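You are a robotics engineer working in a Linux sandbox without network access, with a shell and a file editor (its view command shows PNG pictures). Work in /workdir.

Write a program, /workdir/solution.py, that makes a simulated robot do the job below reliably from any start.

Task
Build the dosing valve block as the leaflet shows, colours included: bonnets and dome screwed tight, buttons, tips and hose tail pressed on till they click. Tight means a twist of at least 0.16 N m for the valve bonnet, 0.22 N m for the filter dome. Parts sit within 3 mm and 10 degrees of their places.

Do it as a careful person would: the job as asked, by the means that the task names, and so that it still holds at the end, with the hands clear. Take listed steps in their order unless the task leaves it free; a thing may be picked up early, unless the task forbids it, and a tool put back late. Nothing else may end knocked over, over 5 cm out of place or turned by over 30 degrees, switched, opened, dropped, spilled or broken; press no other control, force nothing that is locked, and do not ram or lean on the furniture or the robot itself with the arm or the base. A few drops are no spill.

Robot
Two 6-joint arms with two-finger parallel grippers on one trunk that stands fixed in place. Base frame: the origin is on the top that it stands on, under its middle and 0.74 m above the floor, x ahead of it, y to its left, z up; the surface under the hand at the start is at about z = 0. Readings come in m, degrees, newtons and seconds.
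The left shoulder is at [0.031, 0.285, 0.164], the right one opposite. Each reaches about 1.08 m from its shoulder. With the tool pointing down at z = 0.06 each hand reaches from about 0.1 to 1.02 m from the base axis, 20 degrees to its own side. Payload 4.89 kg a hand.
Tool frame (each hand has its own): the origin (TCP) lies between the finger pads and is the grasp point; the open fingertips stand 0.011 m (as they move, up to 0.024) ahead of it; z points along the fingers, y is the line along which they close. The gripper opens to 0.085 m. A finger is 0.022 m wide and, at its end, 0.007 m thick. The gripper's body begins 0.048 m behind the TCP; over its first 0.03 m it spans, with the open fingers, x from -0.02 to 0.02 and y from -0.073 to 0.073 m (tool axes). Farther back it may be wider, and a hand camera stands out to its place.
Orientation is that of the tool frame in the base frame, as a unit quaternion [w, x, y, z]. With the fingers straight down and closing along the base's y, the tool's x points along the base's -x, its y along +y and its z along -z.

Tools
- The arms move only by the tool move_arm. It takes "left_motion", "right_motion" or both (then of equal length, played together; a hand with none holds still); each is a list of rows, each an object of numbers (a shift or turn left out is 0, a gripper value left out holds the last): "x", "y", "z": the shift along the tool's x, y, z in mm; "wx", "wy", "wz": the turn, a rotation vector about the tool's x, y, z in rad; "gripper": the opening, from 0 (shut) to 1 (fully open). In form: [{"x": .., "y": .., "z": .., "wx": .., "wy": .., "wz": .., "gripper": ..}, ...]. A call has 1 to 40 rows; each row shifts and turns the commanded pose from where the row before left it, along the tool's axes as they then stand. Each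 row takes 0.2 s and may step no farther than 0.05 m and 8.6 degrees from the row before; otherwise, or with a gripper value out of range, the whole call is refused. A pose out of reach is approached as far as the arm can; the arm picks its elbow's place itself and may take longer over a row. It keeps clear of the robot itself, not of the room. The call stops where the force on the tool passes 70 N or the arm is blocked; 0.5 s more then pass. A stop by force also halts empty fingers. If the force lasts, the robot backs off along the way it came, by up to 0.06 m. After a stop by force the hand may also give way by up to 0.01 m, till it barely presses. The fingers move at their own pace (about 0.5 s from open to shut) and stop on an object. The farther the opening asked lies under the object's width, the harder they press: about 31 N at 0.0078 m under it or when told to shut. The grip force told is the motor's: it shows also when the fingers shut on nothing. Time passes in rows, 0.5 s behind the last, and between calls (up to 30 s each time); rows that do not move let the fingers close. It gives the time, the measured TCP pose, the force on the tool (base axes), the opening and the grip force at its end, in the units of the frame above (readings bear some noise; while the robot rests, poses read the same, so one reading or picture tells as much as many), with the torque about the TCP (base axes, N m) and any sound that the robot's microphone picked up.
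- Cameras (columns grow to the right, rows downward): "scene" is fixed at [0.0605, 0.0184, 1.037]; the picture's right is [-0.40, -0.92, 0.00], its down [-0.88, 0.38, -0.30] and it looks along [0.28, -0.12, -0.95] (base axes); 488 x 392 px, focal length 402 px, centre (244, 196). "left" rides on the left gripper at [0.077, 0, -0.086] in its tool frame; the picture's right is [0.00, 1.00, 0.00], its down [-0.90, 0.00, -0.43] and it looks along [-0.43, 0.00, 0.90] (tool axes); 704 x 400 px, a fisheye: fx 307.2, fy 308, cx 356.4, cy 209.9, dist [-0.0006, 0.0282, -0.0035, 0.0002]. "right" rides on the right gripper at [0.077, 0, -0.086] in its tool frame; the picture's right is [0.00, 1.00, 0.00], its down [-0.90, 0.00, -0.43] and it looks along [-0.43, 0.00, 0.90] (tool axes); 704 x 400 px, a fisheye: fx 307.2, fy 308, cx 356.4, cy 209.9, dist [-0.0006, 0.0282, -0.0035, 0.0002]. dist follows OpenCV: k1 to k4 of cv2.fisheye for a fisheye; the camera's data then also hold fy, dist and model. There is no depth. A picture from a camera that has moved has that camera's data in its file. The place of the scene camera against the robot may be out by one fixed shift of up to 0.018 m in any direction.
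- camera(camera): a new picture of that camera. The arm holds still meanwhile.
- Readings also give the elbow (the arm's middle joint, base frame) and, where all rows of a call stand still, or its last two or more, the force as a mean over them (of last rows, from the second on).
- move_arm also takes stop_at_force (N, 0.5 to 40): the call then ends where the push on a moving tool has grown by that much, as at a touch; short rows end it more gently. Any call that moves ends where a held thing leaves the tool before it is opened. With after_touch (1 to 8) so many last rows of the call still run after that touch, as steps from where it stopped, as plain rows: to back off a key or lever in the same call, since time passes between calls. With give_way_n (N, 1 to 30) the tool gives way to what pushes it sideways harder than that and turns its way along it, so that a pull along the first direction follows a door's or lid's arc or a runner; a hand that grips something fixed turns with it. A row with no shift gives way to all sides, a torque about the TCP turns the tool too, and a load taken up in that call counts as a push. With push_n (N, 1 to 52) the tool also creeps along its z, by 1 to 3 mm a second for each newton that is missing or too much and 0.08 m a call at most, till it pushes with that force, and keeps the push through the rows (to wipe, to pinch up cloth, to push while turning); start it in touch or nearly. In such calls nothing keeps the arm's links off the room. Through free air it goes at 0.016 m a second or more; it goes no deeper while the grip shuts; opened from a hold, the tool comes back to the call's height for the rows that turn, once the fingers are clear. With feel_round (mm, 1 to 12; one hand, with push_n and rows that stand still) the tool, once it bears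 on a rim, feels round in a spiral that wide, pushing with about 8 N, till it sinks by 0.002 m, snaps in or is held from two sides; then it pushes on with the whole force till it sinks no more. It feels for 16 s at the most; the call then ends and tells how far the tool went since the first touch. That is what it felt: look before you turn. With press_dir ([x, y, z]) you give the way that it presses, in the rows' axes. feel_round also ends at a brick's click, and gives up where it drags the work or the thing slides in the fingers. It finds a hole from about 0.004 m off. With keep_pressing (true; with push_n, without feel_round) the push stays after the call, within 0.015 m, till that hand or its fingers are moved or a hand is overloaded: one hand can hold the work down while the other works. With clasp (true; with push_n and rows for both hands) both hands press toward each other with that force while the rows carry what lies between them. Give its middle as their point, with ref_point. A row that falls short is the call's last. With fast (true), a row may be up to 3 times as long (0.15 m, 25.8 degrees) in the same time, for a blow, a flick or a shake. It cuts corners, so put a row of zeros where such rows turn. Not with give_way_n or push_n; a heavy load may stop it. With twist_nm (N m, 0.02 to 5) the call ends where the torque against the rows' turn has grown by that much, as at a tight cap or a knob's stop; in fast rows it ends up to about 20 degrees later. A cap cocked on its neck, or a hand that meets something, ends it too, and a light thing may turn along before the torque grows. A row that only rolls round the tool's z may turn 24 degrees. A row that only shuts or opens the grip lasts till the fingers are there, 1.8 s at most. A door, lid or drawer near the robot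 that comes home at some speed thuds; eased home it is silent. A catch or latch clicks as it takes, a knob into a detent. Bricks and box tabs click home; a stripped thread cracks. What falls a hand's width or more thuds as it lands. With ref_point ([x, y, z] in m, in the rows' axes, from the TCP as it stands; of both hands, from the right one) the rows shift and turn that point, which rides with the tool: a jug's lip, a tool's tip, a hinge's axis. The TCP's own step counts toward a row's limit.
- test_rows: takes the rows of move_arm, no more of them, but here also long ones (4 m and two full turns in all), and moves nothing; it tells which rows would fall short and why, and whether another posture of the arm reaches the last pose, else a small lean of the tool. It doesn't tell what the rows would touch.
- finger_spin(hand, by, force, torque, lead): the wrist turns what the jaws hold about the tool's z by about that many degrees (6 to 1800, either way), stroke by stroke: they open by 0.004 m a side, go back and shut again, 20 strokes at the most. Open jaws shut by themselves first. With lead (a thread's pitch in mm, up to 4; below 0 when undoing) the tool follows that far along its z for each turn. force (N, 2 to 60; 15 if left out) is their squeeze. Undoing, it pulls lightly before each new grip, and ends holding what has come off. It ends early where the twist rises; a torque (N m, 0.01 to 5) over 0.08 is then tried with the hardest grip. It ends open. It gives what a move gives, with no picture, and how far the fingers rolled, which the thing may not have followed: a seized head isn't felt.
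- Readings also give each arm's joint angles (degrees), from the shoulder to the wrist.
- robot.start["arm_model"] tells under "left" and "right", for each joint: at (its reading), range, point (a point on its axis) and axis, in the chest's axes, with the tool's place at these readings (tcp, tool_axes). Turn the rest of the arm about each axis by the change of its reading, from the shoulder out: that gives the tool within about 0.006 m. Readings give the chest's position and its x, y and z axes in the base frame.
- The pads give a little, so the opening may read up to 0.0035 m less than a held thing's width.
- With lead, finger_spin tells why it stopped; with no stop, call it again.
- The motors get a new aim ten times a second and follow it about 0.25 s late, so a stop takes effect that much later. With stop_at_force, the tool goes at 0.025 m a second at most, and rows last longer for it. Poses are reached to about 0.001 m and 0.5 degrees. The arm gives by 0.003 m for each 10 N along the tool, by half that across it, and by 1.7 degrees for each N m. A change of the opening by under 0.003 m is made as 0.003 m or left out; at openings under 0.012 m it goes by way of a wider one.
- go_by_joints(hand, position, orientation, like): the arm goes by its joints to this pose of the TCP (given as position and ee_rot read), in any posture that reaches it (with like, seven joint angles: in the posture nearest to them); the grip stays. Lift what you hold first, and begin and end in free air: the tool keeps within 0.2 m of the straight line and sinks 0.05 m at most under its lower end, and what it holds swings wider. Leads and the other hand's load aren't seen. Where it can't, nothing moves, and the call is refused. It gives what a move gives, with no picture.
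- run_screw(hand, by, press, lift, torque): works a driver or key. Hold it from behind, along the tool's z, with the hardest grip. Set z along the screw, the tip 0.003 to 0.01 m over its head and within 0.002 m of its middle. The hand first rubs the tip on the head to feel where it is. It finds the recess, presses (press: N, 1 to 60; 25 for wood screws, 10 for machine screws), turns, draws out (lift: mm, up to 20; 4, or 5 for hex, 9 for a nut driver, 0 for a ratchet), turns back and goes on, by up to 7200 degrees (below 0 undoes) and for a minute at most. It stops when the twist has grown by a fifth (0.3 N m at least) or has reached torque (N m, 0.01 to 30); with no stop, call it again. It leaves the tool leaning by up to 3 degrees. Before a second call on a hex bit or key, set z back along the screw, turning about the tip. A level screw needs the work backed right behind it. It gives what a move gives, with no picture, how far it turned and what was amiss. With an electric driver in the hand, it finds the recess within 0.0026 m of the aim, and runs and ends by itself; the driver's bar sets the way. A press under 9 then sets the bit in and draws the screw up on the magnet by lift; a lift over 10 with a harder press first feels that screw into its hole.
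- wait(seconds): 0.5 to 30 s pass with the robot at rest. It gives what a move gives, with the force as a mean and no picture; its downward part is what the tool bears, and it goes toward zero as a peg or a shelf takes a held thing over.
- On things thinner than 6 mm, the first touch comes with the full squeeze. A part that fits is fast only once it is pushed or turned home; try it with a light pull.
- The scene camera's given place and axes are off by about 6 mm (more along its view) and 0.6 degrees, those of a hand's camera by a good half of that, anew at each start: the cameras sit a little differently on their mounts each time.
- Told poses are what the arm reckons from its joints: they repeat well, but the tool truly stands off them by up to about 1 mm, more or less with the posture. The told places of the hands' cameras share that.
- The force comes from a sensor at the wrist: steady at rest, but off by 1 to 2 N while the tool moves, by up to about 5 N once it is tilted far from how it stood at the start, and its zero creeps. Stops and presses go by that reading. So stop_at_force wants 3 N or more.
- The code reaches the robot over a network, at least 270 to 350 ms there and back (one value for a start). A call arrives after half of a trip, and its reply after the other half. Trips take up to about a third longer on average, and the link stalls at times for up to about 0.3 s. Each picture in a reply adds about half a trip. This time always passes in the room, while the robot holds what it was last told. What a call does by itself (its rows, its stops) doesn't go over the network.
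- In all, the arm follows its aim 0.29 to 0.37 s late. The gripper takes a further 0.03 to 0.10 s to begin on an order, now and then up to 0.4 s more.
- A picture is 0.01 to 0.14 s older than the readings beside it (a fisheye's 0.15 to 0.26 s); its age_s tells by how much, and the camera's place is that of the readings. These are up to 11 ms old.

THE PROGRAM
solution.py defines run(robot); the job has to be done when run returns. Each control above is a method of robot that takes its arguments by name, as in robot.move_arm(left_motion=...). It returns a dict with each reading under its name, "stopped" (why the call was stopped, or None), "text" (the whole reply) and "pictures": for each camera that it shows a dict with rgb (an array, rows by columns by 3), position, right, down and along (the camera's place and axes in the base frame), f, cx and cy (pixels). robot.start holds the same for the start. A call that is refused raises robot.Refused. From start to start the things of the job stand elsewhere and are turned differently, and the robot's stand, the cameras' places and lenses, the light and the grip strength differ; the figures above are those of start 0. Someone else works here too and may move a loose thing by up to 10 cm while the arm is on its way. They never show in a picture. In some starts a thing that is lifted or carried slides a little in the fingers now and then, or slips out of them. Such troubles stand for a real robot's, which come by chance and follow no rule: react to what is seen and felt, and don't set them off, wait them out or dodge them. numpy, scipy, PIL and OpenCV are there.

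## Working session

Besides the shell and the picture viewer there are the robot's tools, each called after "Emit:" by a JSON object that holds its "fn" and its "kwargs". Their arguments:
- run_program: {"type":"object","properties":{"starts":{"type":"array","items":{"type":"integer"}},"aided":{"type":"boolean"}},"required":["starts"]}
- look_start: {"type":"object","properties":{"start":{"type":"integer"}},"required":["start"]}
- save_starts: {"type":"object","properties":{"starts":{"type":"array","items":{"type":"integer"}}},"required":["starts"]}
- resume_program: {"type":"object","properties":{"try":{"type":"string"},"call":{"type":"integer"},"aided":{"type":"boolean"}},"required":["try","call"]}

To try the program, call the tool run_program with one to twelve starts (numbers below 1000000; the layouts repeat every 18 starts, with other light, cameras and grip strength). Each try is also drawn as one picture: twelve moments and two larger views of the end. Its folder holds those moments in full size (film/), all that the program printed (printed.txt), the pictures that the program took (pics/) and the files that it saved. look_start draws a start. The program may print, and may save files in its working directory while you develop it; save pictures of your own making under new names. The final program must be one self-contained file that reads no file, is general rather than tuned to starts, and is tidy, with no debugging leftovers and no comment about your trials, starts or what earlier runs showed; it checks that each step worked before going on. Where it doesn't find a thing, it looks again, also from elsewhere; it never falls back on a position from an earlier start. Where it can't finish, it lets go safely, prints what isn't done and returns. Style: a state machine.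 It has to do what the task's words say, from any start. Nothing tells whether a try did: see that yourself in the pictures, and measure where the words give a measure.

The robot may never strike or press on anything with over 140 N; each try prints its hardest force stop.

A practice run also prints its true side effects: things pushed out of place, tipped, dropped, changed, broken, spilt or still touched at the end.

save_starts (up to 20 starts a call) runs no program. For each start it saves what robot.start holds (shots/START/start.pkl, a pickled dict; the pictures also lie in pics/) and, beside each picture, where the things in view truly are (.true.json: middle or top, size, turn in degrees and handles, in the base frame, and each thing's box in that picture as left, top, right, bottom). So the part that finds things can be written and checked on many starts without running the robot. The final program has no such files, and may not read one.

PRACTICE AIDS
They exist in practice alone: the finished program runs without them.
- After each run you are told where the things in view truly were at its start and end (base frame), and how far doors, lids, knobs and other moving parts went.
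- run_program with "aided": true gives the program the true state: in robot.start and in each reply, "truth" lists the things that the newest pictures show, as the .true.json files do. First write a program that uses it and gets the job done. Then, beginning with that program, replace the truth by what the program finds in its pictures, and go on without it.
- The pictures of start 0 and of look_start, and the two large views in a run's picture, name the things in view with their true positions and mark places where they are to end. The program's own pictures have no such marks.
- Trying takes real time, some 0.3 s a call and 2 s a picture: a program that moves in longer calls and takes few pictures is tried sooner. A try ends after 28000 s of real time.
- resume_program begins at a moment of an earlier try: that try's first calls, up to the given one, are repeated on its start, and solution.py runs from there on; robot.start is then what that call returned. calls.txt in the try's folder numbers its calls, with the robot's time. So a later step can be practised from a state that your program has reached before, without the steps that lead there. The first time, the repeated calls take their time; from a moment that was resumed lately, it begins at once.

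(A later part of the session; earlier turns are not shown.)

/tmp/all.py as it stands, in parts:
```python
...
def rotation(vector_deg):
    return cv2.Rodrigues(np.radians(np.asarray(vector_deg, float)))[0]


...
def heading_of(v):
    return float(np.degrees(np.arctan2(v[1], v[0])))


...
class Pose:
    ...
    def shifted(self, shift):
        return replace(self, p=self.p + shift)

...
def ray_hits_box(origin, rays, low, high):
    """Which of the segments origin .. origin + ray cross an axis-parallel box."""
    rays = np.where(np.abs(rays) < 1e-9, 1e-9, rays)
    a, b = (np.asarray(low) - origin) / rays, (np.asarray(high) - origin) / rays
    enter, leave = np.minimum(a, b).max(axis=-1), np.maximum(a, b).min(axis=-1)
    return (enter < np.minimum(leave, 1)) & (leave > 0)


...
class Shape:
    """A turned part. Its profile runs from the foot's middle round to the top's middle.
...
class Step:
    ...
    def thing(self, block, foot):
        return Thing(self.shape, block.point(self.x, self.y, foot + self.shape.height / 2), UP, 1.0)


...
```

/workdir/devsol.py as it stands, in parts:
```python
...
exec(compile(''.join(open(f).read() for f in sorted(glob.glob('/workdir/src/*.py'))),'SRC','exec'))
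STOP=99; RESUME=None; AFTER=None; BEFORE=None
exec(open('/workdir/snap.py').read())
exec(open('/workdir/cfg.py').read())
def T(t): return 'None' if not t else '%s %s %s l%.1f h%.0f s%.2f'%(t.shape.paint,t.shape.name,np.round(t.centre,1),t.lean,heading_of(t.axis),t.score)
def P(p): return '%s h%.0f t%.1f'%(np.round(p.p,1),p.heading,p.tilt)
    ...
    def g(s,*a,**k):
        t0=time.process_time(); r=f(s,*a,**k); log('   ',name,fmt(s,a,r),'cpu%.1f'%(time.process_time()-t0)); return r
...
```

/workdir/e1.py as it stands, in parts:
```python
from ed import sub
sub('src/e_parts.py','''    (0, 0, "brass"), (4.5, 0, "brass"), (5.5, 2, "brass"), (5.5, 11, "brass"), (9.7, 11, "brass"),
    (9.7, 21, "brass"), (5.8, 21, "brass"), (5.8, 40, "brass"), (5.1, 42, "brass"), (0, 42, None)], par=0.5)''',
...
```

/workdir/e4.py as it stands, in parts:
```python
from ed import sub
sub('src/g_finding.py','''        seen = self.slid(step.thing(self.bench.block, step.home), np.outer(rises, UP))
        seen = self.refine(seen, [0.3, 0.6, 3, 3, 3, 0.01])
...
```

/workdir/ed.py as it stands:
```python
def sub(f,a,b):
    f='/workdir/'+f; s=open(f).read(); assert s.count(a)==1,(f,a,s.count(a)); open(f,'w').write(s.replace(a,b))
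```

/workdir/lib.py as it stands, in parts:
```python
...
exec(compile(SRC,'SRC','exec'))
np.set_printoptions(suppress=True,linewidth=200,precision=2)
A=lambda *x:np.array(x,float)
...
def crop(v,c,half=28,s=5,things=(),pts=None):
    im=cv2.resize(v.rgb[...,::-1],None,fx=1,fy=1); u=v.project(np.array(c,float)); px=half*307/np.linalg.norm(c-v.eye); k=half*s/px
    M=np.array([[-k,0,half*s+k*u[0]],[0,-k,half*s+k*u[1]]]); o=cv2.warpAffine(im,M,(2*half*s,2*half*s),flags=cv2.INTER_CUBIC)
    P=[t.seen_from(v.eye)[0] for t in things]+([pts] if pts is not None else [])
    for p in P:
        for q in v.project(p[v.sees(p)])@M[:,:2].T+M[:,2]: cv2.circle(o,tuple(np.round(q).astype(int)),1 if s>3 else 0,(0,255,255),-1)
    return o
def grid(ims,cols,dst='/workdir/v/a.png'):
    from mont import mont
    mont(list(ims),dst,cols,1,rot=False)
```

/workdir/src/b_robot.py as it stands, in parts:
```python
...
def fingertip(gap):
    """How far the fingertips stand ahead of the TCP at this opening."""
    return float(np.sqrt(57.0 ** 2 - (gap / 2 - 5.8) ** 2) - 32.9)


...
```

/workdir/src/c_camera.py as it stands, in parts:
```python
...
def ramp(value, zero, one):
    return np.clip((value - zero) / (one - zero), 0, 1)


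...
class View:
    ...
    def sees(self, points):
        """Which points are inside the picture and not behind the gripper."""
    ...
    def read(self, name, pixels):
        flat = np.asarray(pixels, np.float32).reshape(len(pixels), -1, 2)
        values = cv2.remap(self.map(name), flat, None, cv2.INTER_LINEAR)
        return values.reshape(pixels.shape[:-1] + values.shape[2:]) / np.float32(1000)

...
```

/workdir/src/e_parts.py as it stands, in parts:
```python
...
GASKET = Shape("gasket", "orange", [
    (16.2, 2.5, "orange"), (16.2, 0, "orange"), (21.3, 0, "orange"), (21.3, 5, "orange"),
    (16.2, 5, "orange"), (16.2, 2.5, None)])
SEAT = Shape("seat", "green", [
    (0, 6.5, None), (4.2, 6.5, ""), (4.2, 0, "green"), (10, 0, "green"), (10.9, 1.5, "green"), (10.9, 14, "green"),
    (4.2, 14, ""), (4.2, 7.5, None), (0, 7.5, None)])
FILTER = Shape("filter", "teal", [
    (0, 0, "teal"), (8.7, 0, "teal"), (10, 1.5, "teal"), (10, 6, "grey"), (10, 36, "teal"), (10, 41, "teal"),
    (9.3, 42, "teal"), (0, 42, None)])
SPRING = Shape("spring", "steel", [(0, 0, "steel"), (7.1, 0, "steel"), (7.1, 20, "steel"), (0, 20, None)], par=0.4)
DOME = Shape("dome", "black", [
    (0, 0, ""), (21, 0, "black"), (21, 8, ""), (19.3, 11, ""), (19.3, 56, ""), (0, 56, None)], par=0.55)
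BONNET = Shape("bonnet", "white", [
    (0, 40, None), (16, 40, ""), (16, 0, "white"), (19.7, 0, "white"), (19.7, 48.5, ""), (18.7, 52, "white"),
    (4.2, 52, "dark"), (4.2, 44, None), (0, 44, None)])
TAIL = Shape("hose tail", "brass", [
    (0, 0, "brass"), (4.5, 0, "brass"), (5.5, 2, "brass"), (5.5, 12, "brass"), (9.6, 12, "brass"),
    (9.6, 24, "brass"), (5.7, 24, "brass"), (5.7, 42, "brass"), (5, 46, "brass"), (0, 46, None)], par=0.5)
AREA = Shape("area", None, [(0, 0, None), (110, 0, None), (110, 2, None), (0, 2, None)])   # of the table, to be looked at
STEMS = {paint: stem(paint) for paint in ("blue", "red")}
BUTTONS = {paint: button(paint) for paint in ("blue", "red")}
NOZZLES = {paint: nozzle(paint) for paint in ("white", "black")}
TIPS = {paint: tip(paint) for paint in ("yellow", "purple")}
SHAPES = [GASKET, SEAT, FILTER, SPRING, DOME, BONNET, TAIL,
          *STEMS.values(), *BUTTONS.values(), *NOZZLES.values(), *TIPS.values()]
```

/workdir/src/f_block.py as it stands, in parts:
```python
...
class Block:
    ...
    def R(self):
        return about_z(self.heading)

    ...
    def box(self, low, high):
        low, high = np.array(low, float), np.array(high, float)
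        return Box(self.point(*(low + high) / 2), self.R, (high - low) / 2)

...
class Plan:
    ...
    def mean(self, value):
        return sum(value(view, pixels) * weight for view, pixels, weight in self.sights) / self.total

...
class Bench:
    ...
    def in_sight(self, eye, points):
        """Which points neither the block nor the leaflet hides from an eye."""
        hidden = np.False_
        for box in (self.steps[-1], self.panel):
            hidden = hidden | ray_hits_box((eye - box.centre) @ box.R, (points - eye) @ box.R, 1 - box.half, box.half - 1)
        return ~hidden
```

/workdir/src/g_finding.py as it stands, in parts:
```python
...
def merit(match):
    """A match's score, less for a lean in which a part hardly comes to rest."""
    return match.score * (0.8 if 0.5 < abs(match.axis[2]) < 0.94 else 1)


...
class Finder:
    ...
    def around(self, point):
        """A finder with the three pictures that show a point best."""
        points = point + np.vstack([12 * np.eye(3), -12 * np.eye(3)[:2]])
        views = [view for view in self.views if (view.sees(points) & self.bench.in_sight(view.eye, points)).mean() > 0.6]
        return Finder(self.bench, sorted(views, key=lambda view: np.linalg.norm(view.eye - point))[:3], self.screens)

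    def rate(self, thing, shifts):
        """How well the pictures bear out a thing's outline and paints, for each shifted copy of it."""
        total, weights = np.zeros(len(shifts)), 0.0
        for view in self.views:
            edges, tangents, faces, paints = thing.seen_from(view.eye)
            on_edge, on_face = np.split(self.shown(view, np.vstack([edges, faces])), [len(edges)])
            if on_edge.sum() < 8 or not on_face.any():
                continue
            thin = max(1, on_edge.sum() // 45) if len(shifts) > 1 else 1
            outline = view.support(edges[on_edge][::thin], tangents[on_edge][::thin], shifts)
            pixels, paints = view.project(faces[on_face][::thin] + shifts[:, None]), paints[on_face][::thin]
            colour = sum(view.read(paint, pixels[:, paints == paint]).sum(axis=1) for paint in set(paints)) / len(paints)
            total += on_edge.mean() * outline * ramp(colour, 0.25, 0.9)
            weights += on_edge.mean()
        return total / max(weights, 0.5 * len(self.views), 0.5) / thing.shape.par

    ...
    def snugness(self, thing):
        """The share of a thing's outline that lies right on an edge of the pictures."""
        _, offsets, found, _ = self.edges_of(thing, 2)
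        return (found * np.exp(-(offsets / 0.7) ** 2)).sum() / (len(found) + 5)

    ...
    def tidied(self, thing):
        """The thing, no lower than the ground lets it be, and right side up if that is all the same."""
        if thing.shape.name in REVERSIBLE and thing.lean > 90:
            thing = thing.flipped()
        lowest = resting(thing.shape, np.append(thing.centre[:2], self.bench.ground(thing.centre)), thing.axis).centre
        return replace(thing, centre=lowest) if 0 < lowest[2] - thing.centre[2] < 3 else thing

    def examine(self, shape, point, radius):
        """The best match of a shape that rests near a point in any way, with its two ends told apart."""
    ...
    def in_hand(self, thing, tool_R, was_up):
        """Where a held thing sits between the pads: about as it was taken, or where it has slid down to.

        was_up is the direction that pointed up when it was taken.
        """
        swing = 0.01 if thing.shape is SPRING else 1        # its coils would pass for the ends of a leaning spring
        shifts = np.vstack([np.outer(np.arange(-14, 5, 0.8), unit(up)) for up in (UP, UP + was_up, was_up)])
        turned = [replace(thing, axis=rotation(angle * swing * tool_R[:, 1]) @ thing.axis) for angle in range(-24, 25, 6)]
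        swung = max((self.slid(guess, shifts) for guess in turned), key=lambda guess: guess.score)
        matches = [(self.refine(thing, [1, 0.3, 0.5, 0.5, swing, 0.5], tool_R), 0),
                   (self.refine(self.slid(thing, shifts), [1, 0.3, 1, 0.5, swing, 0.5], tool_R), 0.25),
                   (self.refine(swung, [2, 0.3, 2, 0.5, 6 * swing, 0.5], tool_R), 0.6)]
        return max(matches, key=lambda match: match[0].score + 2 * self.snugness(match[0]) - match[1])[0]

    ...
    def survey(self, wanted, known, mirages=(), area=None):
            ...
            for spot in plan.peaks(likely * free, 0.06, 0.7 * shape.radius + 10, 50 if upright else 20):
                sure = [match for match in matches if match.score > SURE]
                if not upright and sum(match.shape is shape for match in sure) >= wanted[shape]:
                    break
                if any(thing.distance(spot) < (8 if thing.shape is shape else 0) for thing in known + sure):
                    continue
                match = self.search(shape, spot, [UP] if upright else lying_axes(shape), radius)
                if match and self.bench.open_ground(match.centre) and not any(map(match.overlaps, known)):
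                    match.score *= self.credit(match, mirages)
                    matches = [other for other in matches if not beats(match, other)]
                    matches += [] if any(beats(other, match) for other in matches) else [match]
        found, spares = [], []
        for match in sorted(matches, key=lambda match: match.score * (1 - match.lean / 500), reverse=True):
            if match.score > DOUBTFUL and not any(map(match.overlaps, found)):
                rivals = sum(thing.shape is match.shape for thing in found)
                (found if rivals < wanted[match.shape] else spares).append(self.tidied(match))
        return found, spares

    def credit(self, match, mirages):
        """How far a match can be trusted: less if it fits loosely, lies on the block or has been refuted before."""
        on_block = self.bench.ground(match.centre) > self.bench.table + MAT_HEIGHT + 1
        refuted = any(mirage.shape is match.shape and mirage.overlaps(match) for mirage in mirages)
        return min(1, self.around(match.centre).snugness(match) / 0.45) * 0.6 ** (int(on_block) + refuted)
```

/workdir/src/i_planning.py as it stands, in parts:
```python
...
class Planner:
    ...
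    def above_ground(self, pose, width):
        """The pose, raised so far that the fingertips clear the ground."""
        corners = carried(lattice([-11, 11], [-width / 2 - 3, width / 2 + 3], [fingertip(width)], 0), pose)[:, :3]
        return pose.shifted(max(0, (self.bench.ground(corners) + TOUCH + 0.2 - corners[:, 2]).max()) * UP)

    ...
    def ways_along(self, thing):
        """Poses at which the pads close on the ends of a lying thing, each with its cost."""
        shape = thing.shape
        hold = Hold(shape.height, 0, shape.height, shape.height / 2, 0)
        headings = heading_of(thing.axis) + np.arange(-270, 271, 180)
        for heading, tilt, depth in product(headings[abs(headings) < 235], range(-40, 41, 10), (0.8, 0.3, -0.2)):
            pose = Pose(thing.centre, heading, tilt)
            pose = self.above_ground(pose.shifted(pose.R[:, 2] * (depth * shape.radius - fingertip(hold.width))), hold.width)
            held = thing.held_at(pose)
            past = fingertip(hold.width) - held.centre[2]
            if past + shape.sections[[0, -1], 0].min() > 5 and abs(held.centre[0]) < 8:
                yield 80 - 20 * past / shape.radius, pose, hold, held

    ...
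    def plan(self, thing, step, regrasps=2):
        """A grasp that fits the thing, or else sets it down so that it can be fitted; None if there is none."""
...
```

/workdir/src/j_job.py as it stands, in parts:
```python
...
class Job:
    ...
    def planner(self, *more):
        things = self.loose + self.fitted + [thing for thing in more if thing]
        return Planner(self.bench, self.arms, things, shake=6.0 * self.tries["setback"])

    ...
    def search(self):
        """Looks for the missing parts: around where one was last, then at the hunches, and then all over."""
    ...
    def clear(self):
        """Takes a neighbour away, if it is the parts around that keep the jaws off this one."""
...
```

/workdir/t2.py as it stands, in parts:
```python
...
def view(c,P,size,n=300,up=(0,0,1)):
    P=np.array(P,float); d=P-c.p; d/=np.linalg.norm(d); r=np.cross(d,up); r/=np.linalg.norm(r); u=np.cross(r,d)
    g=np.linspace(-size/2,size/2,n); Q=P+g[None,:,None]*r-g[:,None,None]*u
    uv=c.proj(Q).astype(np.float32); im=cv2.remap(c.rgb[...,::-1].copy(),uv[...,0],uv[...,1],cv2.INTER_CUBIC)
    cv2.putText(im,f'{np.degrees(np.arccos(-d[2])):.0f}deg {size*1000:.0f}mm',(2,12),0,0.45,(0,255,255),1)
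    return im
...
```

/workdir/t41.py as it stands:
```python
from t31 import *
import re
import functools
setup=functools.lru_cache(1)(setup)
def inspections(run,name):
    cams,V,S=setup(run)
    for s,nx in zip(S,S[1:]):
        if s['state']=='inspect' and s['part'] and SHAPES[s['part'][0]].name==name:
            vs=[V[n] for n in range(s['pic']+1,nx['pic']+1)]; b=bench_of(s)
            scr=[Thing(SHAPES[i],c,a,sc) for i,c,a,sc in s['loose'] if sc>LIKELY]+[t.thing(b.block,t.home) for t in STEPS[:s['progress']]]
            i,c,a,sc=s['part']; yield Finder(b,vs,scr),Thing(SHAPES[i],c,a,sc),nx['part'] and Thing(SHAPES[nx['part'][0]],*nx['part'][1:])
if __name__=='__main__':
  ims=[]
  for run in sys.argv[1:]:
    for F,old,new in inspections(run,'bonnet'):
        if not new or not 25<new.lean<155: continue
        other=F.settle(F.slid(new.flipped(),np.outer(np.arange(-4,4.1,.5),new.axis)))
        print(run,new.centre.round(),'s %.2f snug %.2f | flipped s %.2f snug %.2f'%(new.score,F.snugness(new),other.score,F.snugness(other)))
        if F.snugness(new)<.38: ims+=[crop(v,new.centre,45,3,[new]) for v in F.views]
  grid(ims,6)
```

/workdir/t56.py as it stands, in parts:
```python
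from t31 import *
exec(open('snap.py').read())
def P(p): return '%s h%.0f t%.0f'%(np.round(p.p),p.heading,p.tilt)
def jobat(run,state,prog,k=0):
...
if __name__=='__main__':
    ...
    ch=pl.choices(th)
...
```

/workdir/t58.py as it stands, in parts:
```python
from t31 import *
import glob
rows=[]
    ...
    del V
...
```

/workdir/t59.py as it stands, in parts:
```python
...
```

```bash
cd /workdir && export OMP_NUM_THREADS=1 OPENBLAS_NUM_THREADS=1 && grep -n "^==\|examine\|NO PLAN\|steel" runs/025_start85/log.txt | sed -n '/choose spring (right)/,$p' | cut -c1-150 | head -60; cat o61.txt | cut -c1-400 | sed "s/('dome', [^)]*)//; s/('hose tail', [^)]*)//; s/np.float64//g; s/np.False_/F/g; s/np.True_/T/g"
```

```text
280:== choose spring (right) 
281:== inspect spring (right) 
287:    examine None cpu2.4
288:== choose spring (right) {'setback': 1}
289:== search spring (right) {'setback': 1}
297:      steel spring [303.8  71.2  19.2] l1.0 h110 s1.82 cpu0.9
298:== choose spring (right) {'setback': 1, 'search': 1}
299:== inspect spring (right) {'setback': 1, 'search': 1}
304:    examine steel spring [333.   68.5  18.8] l73.0 h162 s0.14 snug 0.32 n2 cpu2.2
305:== choose spring (right) {'setback': 2, 'search': 1}
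306:== search spring (right) {'setback': 2, 'search': 1}
314:      steel spring [ 345.5 -330.2   19.5] l3.7 h20 s0.92 cpu0.8
315:== choose spring (right) {'setback': 2, 'search': 2}
316:== inspect spring (right) {'setback': 2, 'search': 2}
322:    examine None cpu1.5
323:== choose spring (right) {'setback': 3, 'search': 2}
324:== search spring (right) {'setback': 3, 'search': 2}
332:      steel spring [421.3   4.8  19. ] l0.0 h-43 s1.18 cpu0.8
333:== choose spring (right) {'setback': 3, 'search': 3}
334:== plan spring (right) {'setback': 3, 'search': 3}
336:== approach spring (right) {'setback': 3, 'search': 3}
340:    follow steel spring [421.5   4.7  19. ] l0.0 h74 s0.00 d[ 0.1 -0.   0. ] snug 0.23 cpu0.0
341:== inspect spring (right) {'setback': 4, 'search': 3}
346:    examine None cpu2.1
347:== choose spring (right) {'setback': 5, 'search': 3}
348:== search spring (right) {'setback': 5, 'search': 3}
356:      steel spring [365.8 220.8  19.8] l6.9 h63 s0.58
357:      spare steel spring [ 405.8 -212.7   23.2] l0.0 h3 s0.91
358:      spare steel spring [ 404.9 -172.6   23.9] l7.6 h39 s0.85
359:      spare steel spring [ 368.9 -123.9   54.3] l0.0 h-162 s0.43
360:      spare steel spring [404.6  28.4  23.3] l0.0 h3 s0.45 cpu1.1
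361:== choose spring (right) {'setback': 5, 'search': 4}
362:== search spring (right) {'setback': 5, 'search': 4}
363:== inspect spring (right) {'setback': 5, 'search': 4, 'hunch': 1}
368:    examine steel spring [366.3 216.1  21.7] l35.7 h111 s1.26 snug 0.50 n2 cpu2.0
369:== plan spring (right) {'setback': 5, 'search': 4, 'hunch': 1}
370:     NO PLAN cpu20.6
371:== shove spring (right) {'setback': 6, 'search': 4, 'hunch': 1}
377:== inspect spring (right) {'setback': 6, 'search': 4, 'hunch': 1}
385:    examine steel spring [359.2 235.8  16.8] l86.0 h-68 s0.96 snug 0.41 n3 cpu3.3
386:== plan spring (right) {'setback': 6, 'search': 4, 'hunch': 1}
387:     NO PLAN cpu16.3
388:== shove spring (right) {'setback': 7, 'search': 4, 'hunch': 1}
389:== inspect spring (right) {'setback': 7, 'search': 4, 'hunch': 1}
396:    examine steel spring [359.1 236.1  16.2] l89.6 h-70 s0.83 snug 0.48 n3 cpu3.5
397:== plan spring (right) {'setback': 7, 'search': 4, 'hunch': 1}
398:     NO PLAN cpu14.2
399:== shove spring (right) {'setback': 8, 'search': 4, 'hunch': 1}
400:== inspect spring (right) {'setback': 8, 'search': 4, 'hunch': 1}
407:    examine steel spring [358.9 236.1  16.6] l87.4 h-69 s1.01 snug 0.48 n3 cpu3.9
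408:== plan spring (right) {'setback': 8, 'search': 4, 'hunch': 1}
409:     NO PLAN cpu17.7
410:== shove spring (right) {'setback': 9, 'search': 4, 'hunch': 1}
411:== inspect spring (right) {'setback': 9, 'search': 4, 'hunch': 1}
418:    examine steel spring [359.3 236.   16.5] l88.0 h-69 s0.88 snug 0.41 n3 cpu3.7
419:== plan spring (right) {'setback': 9, 'search': 4, 'hunch': 1}
420:     NO PLAN cpu17.2
421:== shove spring (right) {'setback': 10, 'search': 4, 'hunch': 1}
422:== inspect spring (right) {'setback': 10, 'search': 4, 'hunch': 1}
429:    examine steel spring [359.1 236.   16.2] l89.9 h-70 s0.84 snug 0.49 n3 cpu3.8
015_start36 18s by0 weak [] WRONG [, ] MISSED [] SPARES [('spring', 0.76, F)]
015_start38 19s by0 weak [] WRONG [, ('tip', [335.0, -334.0, 24.0], 0.83), ] MISSED [('purple metering tip', array([ 334., -341.,   16.]))] SPARES [('spring', 0.76, F)]
015_start40 16s by0 weak [('bonnet', (0.57))] WRONG [, ] MISSED [] SPARES []
015_start41 20s by0 weak [] WRONG [, ] MISSED [] SPARES [('spring', 0.72, F)]
015_start42 15s by0 weak [] WRONG [, ] MISSED [] SPARES [('spring', 0.88, F), ('spring', (0.33), F)]
015_start43 15s by0 weak [] WRONG [('tip', [204.0, 44.0, 26.0], 1.4), ('button', [224.0, -396.0, 17.0], 1.35), ('seat', [254.0, 114.0, 16.0], 1.22), , ('tip', [131.0, -120.0, 7.0], 0.55)] MISSED [] SPARES [('spring', 0.46, F)]
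015_start44 14s by0 weak [] WRONG [, ] MISSED [] SPARES [('spring', 0.48, F)]
015_start45 16s by0 weak [('nozzle', 0.6)] WRONG [, ] MISSED [] SPARES [('spring', 0.79, F), ('spring', 0.61, F), ('spring', (0.35), F), ('nozzle', (0.35), F), ('nozzle', (0.31), F)]
015_start46 11s by0 weak [] WRONG [, ] MISSED [] SPARES [('spring', (0.31), F)]
015_start47 17s by0 weak [('filter', (0.37))] WRONG [, ] MISSED [] SPARES [('spring', 0.67, F)]
```

```bash
cd /workdir && export OMP_NUM_THREADS=1 OPENBLAS_NUM_THREADS=1 && cat > t70.py <<'E'
from t56 import *
from t41 import inspections
def T(t): return 'None' if not t else '%s %s l%.1f h%.0f s%.2f'%(t.shape.name,np.round(t.centre,1),t.lean,heading_of(t.axis),t.score)
for F,old,new in list(inspections('025_start85','spring'))[:8]:
    m=F.examine(SPRING,old.centre,30); print(T(old),'|',T(new),'|',T(m),m and '%.2f'%F.snugness(m))
for k in (1,2):
    job=jobat('025_start85','plan',7,k); 
    if k==1: job.part=replace(job.part,axis=UP,centre=job.part.centre*[1,1,0]+19*UP)
    print(T(job.part))
    t=time.time(); g=job.planner().plan(job.part,job.step); print(g and (g.arm.name,P(g.pose),P(g.goal),g.staged),'%.1f'%(time.time()-t))
    t=time.time(); n=job.clear(); g=job.grasp; print(n.__name__,T(job.part),g and (g.arm.name,P(g.pose),P(g.goal),g.staged),'%.1f'%(time.time()-t))
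E
python t70.py
```

```text
spring [434.5 197.4  19.5] l3.9 h169 s1.00 | None | None None
spring [303.8  71.2  19.2] l1.0 h110 s1.82 | None | spring [333.   69.6  19.8] l78.2 h40 s0.27 0.34
spring [ 345.5 -330.2   19.5] l3.7 h20 s0.92 | None | spring [ 347.4 -326.5   16.5] l88.1 h32 s0.08 0.24
spring [421.3   4.8  19. ] l0.0 h-43 s1.18 | None | None None
spring [365.8 220.8  19.8] l6.9 h63 s0.58 | spring [366.3 216.1  21.7] l35.7 h111 s1.26 | spring [366.3 216.1  21.7] l35.5 h111 s1.36 0.51
spring [346.5 232.   21.7] l35.7 h111 s1.26 | spring [359.2 235.8  16.8] l86.0 h-68 s0.96 | spring [359.  235.9  16.6] l87.5 h-70 s1.12 0.42
spring [359.2 235.8  16.8] l86.0 h-68 s0.96 | spring [359.1 236.1  16.2] l89.6 h-70 s0.83 | spring [359.1 236.1  16.2] l89.5 h-70 s1.00 0.47
spring [359.1 236.1  16.2] l89.6 h-70 s0.83 | spring [358.9 236.1  16.6] l87.4 h-69 s1.01 | spring [358.8 236.1  16.6] l87.3 h-69 s1.18 0.48
calls 271 pic 69
spring [366.3 216.1  19. ] l0.0 h0 s1.26
('left', '[366. 216.  41.] h60 t0', '[ 374. -185.  120.] h0 t0', False) 0.2
approach bonnet [339.3 178.1  28.9] l89.6 h37 s0.94 ('left', '[349. 185.  44.] h37 t0', '[314. 191.  44.] h30 t0', True) 0.2
calls 290 pic 72
spring [359.2 235.8  16.8] l86.0 h-68 s0.96
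None 18.6
approach dome [384.  255.7  37.1] l0.1 h-140 s0.83 ('left', '[384. 256.  63.] h0 t0', '[414. 265.  63.] h0 t0', True) 0.5
```

```bash
cd /workdir && export OMP_NUM_THREADS=1 OPENBLAS_NUM_THREADS=1 && cat > t71.py <<'E'
from t56 import *
from t41 import inspections
def T(t): return 'None' if not t else '%s %s l%.1f h%.0f s%.2f'%(t.shape.name,np.round(t.centre,1),t.lean,heading_of(t.axis),t.score)
F,old,new=list(inspections('025_start85','spring'))[4]
m=F.examine(SPRING,old.centre,30); u=F.search(SPRING,old.centre,[UP],30,6); print(T(m),F.snugness(m),T(u),F.snugness(u))
grid([crop(v,m.centre,30,5,th) for th in([],[m],[u]) for v in F.views],6)
E
python t71.py
```

```text
spring [366.3 216.1  21.7] l35.5 h111 s1.36 0.5075515783355639 spring [364.7 218.6  18.5] l0.0 h-159 s1.08 0.33684278972839643
```

View /workdir/v/a.png

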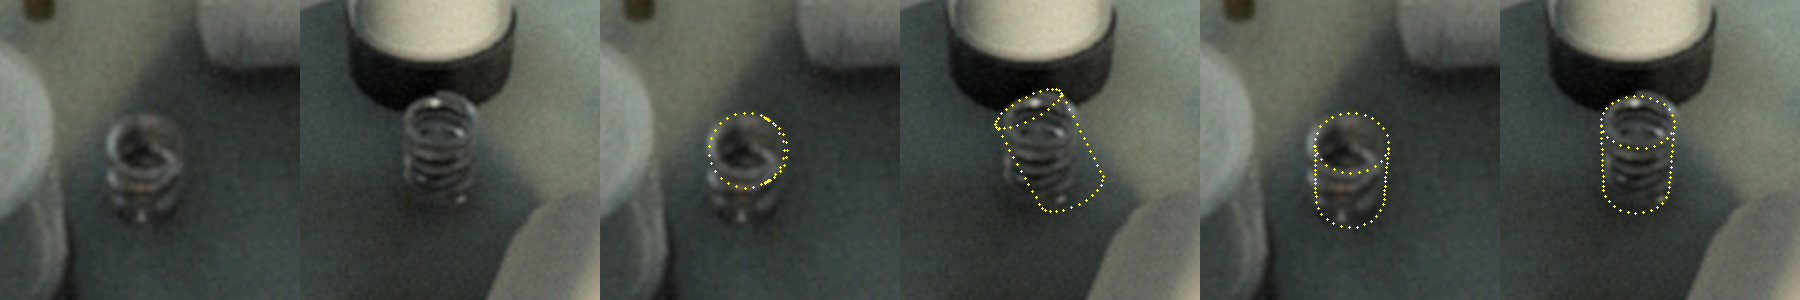

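```bash
cd /workdir && export OMP_NUM_THREADS=1 OPENBLAS_NUM_THREADS=1 && python - <<'E'
from ed import sub
sub('src/g_finding.py','(0.8 if 0.5 <','(0.7 if 0.5 <')
E
rm -f o58_*.pk; python t58.py $(ls runs | grep '^025_') ; python t59.py | cut -c1-220;  cat o61.txt | tail -n +11 | cut -c1-500 | sed "s/('dome', [^)]*)//; s/('hose tail', [^)]*)//; s/np.float64//g; s/np.False_/F/g; s/np.True_/T/g"
```

```text
gasket (left)          ok 1.04 1.10 1.12 1.14 | snug 0.45 0.50 0.54 | dz -0.8..0.8 | absent  | notok 
seat (middle)          ok 0.65 1.00 1.01 1.05 | snug 0.38 0.46 0.52 | dz -0.2..0.7 | absent  | notok 
seat (right)           ok 1.05 1.06 1.08 1.08 | snug 0.48 0.56 0.56 | dz -0.5..0.4 | absent  | notok 59:2.1/3/0.83 59:2.2/3/0.83
filter (left)          ok 0.62 0.75 0.89 0.95 | snug 0.61 0.63 0.63 | dz 0.1..0.6 | absent 0.07 0.06 0.04 | notok 
blue stem (middle)     ok 0.99 1.01 1.10 1.11 | snug 0.47 0.54 0.54 | dz -0.0..0.7 | absent 0.03 0.00 0.00 | notok 
red stem (right)       ok 1.10 1.13 1.14 1.15 | snug 0.55 0.59 0.61 | dz -0.0..0.5 | absent 0.00 0.00 0.00 | notok 
spring (middle)        ok 0.59 0.82 0.86 0.94 | snug 0.40 0.44 0.45 | dz -1.2..1.6 | absent 0.11 0.07 0.07 | notok 
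spring (right)         ok 0.53 0.58 0.59 0.67 | snug 0.39 0.42 0.43 | dz -0.1..1.0 | absent 0.24 0.23 0.08 | notok 
dome (left)            ok 0.45 0.50 0.55 0.65 | snug 0.33 0.34 0.37 | dz -1.3..5.8 | absent 0.12 0.06 0.03 | notok 54:5.9/0/0.47 57:6.3/1/0.66 59:6.4/0/0.53 59:6.3/1/0.64 60:7.3/1/0.43 60:8.6/1/0.45 61:5.1/0/0.60 65:6.0/
bonnet (middle)        ok 0.32 0.64 0.70 0.89 | snug 0.42 0.45 0.49 | dz 0.2..1.1 | absent 0.38 0.21 0.18 | notok 
bonnet (right)         ok 0.89 0.95 0.97 1.00 | snug 0.55 0.56 0.60 | dz -0.4..0.5 | absent 0.18 0.10 0.10 | notok 
blue button (middle)   ok 1.16 1.18 1.18 1.19 | snug 0.50 0.53 0.55 | dz 0.1..0.9 | absent 0.00 0.00 0.00 | notok 
red button (right)     ok 1.12 1.14 1.16 1.20 | snug 0.49 0.50 0.51 | dz -0.1..0.6 | absent 0.00 0.00 0.00 | notok 
white nozzle (middle)  ok 0.97 1.00 1.00 1.17 | snug 0.70 0.70 0.70 | dz -0.6..0.3 | absent  | notok 
black nozzle (right)   ok 1.13 1.13 1.14 1.16 | snug 0.64 0.64 0.64 | dz -0.7..0.3 | absent  | notok 
hose tail (left)       ok 1.26 1.30 1.33 1.33 | snug 0.50 0.51 0.51 | dz 0.2..0.7 | absent  | notok 
yellow tip (middle)    ok 1.39 1.41 1.43 1.43 | snug 0.50 0.51 0.51 | dz -0.7..0.0 | absent 0.00 0.00 0.00 | notok 
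purple tip (right)     ok 1.08 1.14 1.14 1.15 | snug 0.45 0.46 0.47 | dz -1.9..-0.8 | absent 0.00 0.00 0.00 | notok 
015_start49 10s by0 weak [] WRONG [, ('tip', [128.0, -317.0, 7.0], 0.97), ('spring', [336.0, 115.0, 15.0], 0.58)] MISSED [('valve spring', array([ 415., -375.,   19.]))] SPARES [('spring', 0.89, T), ('spring', 0.39, F), ('bonnet', 0.32, F)]
015_start50 14s by0 weak [] WRONG [, ] MISSED [] SPARES [('spring', 0.74, F), ('spring', (0.32), F), ('spring', (0.3), F)]
025_start54 14s by0 weak [] WRONG [, ] MISSED [] SPARES [('spring', 0.59, F)]
025_start55 9s by0 weak [] WRONG [, ] MISSED [] SPARES [('spring', 0.74, F)]
025_start57 14s by0 weak [] WRONG [, ] MISSED [] SPARES [('spring', (0.34), F)]
025_start58 14s by0 weak [('bonnet', 0.59)] WRONG [, ] MISSED [] SPARES []
025_start59 18s by0 weak [] WRONG [, ] MISSED [] SPARES [('spring', 0.65, F)]
```

```bash
cd /workdir && export OMP_NUM_THREADS=1 OPENBLAS_NUM_THREADS=1 && python - <<'E'
from ed import sub
sub('src/g_finding.py','''                    match.score *= self.credit(match, mirages)
''','''                    match = replace(self.tidied(match), score=match.score * self.credit(match, mirages))
''')
sub('src/g_finding.py','else spares).append(self.tidied(match))','else spares).append(match)')
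sub('src/e_parts.py','''AREA = Shape("area", None, [(0, 0, None), (110, 0, None), (110, 2, None), (0, 2, None)])   # of the table, to be looked at
''','''AREA = Shape("area to be searched", None, [(0, 0, None), (110, 0, None), (110, 2, None), (0, 2, None)])
''')
sub('src/e_parts.py','''SHAPES = [GASKET, SEAT, FILTER, SPRING, DOME, BONNET, TAIL,
          *STEMS.values(), *BUTTONS.values(), *NOZZLES.values(), *TIPS.values()]
''','')
SH='SHAPES=[GASKET, SEAT, FILTER, SPRING, DOME, BONNET, TAIL,*STEMS.values(), *BUTTONS.values(), *NOZZLES.values(), *TIPS.values()]\n'
sub('devsol.py','STOP=99;',SH+'STOP=99;')
sub('lib.py',"np.set_printoptions",SH+"np.set_printoptions")
sub('src/f_block.py','''            hidden = hidden | ray_hits_box((eye - box.centre) @ box.R, (points - eye) @ box.R, 1 - box.half, box.half - 1)
''','''            origin, rays = (eye - box.centre) @ box.R, (points - eye) @ box.R
            hidden = hidden | ray_hits_box(origin, rays, 1 - box.half, box.half - 1)
''')
sub('src/g_finding.py','''        views = [view for view in self.views if (view.sees(points) & self.bench.in_sight(view.eye, points)).mean() > 0.6]
''','''        views = [view for view in self.views
                 if (view.sees(points) & self.bench.in_sight(view.eye, points)).mean() > 0.6]
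''')
sub('src/g_finding.py','''            colour = sum(view.read(paint, pixels[:, paints == paint]).sum(axis=1) for paint in set(paints)) / len(paints)
            total += on_edge.mean() * outline * ramp(colour, 0.25, 0.9)
''','''            colour = sum(view.read(paint, pixels[:, paints == paint]).sum(axis=1) for paint in set(paints))
            total += on_edge.mean() * outline * ramp(colour / len(paints), 0.25, 0.9)
''')
sub('src/g_finding.py','''        turned = [replace(thing, axis=rotation(angle * swing * tool_R[:, 1]) @ thing.axis) for angle in range(-24, 25, 6)]
''','''        turned = [replace(thing, axis=rotation(angle * swing * tool_R[:, 1]) @ thing.axis)
                  for angle in range(-24, 25, 6)]
''')
sub('src/i_planning.py','''            pose = self.above_ground(pose.shifted(pose.R[:, 2] * (depth * shape.radius - fingertip(hold.width))), hold.width)
''','''            pose = pose.shifted(pose.R[:, 2] * (depth * shape.radius - fingertip(hold.width)))
            pose = self.above_ground(pose, hold.width)
''')
E
awk 'length>120{print FILENAME": "FNR}' src/*.py; cp devsol.py solution.py; cat cfg.py; cat o61.txt | tail -n +18 | cut -c1-500 | sed "s/('dome', [^)]*)//; s/('hose tail', [^)]*)//; s/np.float64//g; s/np.False_/F/g; s/np.True_/T/g"
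```

```text
025_start60 18s by0 weak [('tip', 0.63)] WRONG [, ] MISSED [] SPARES [('spring', 0.67, F)]
```

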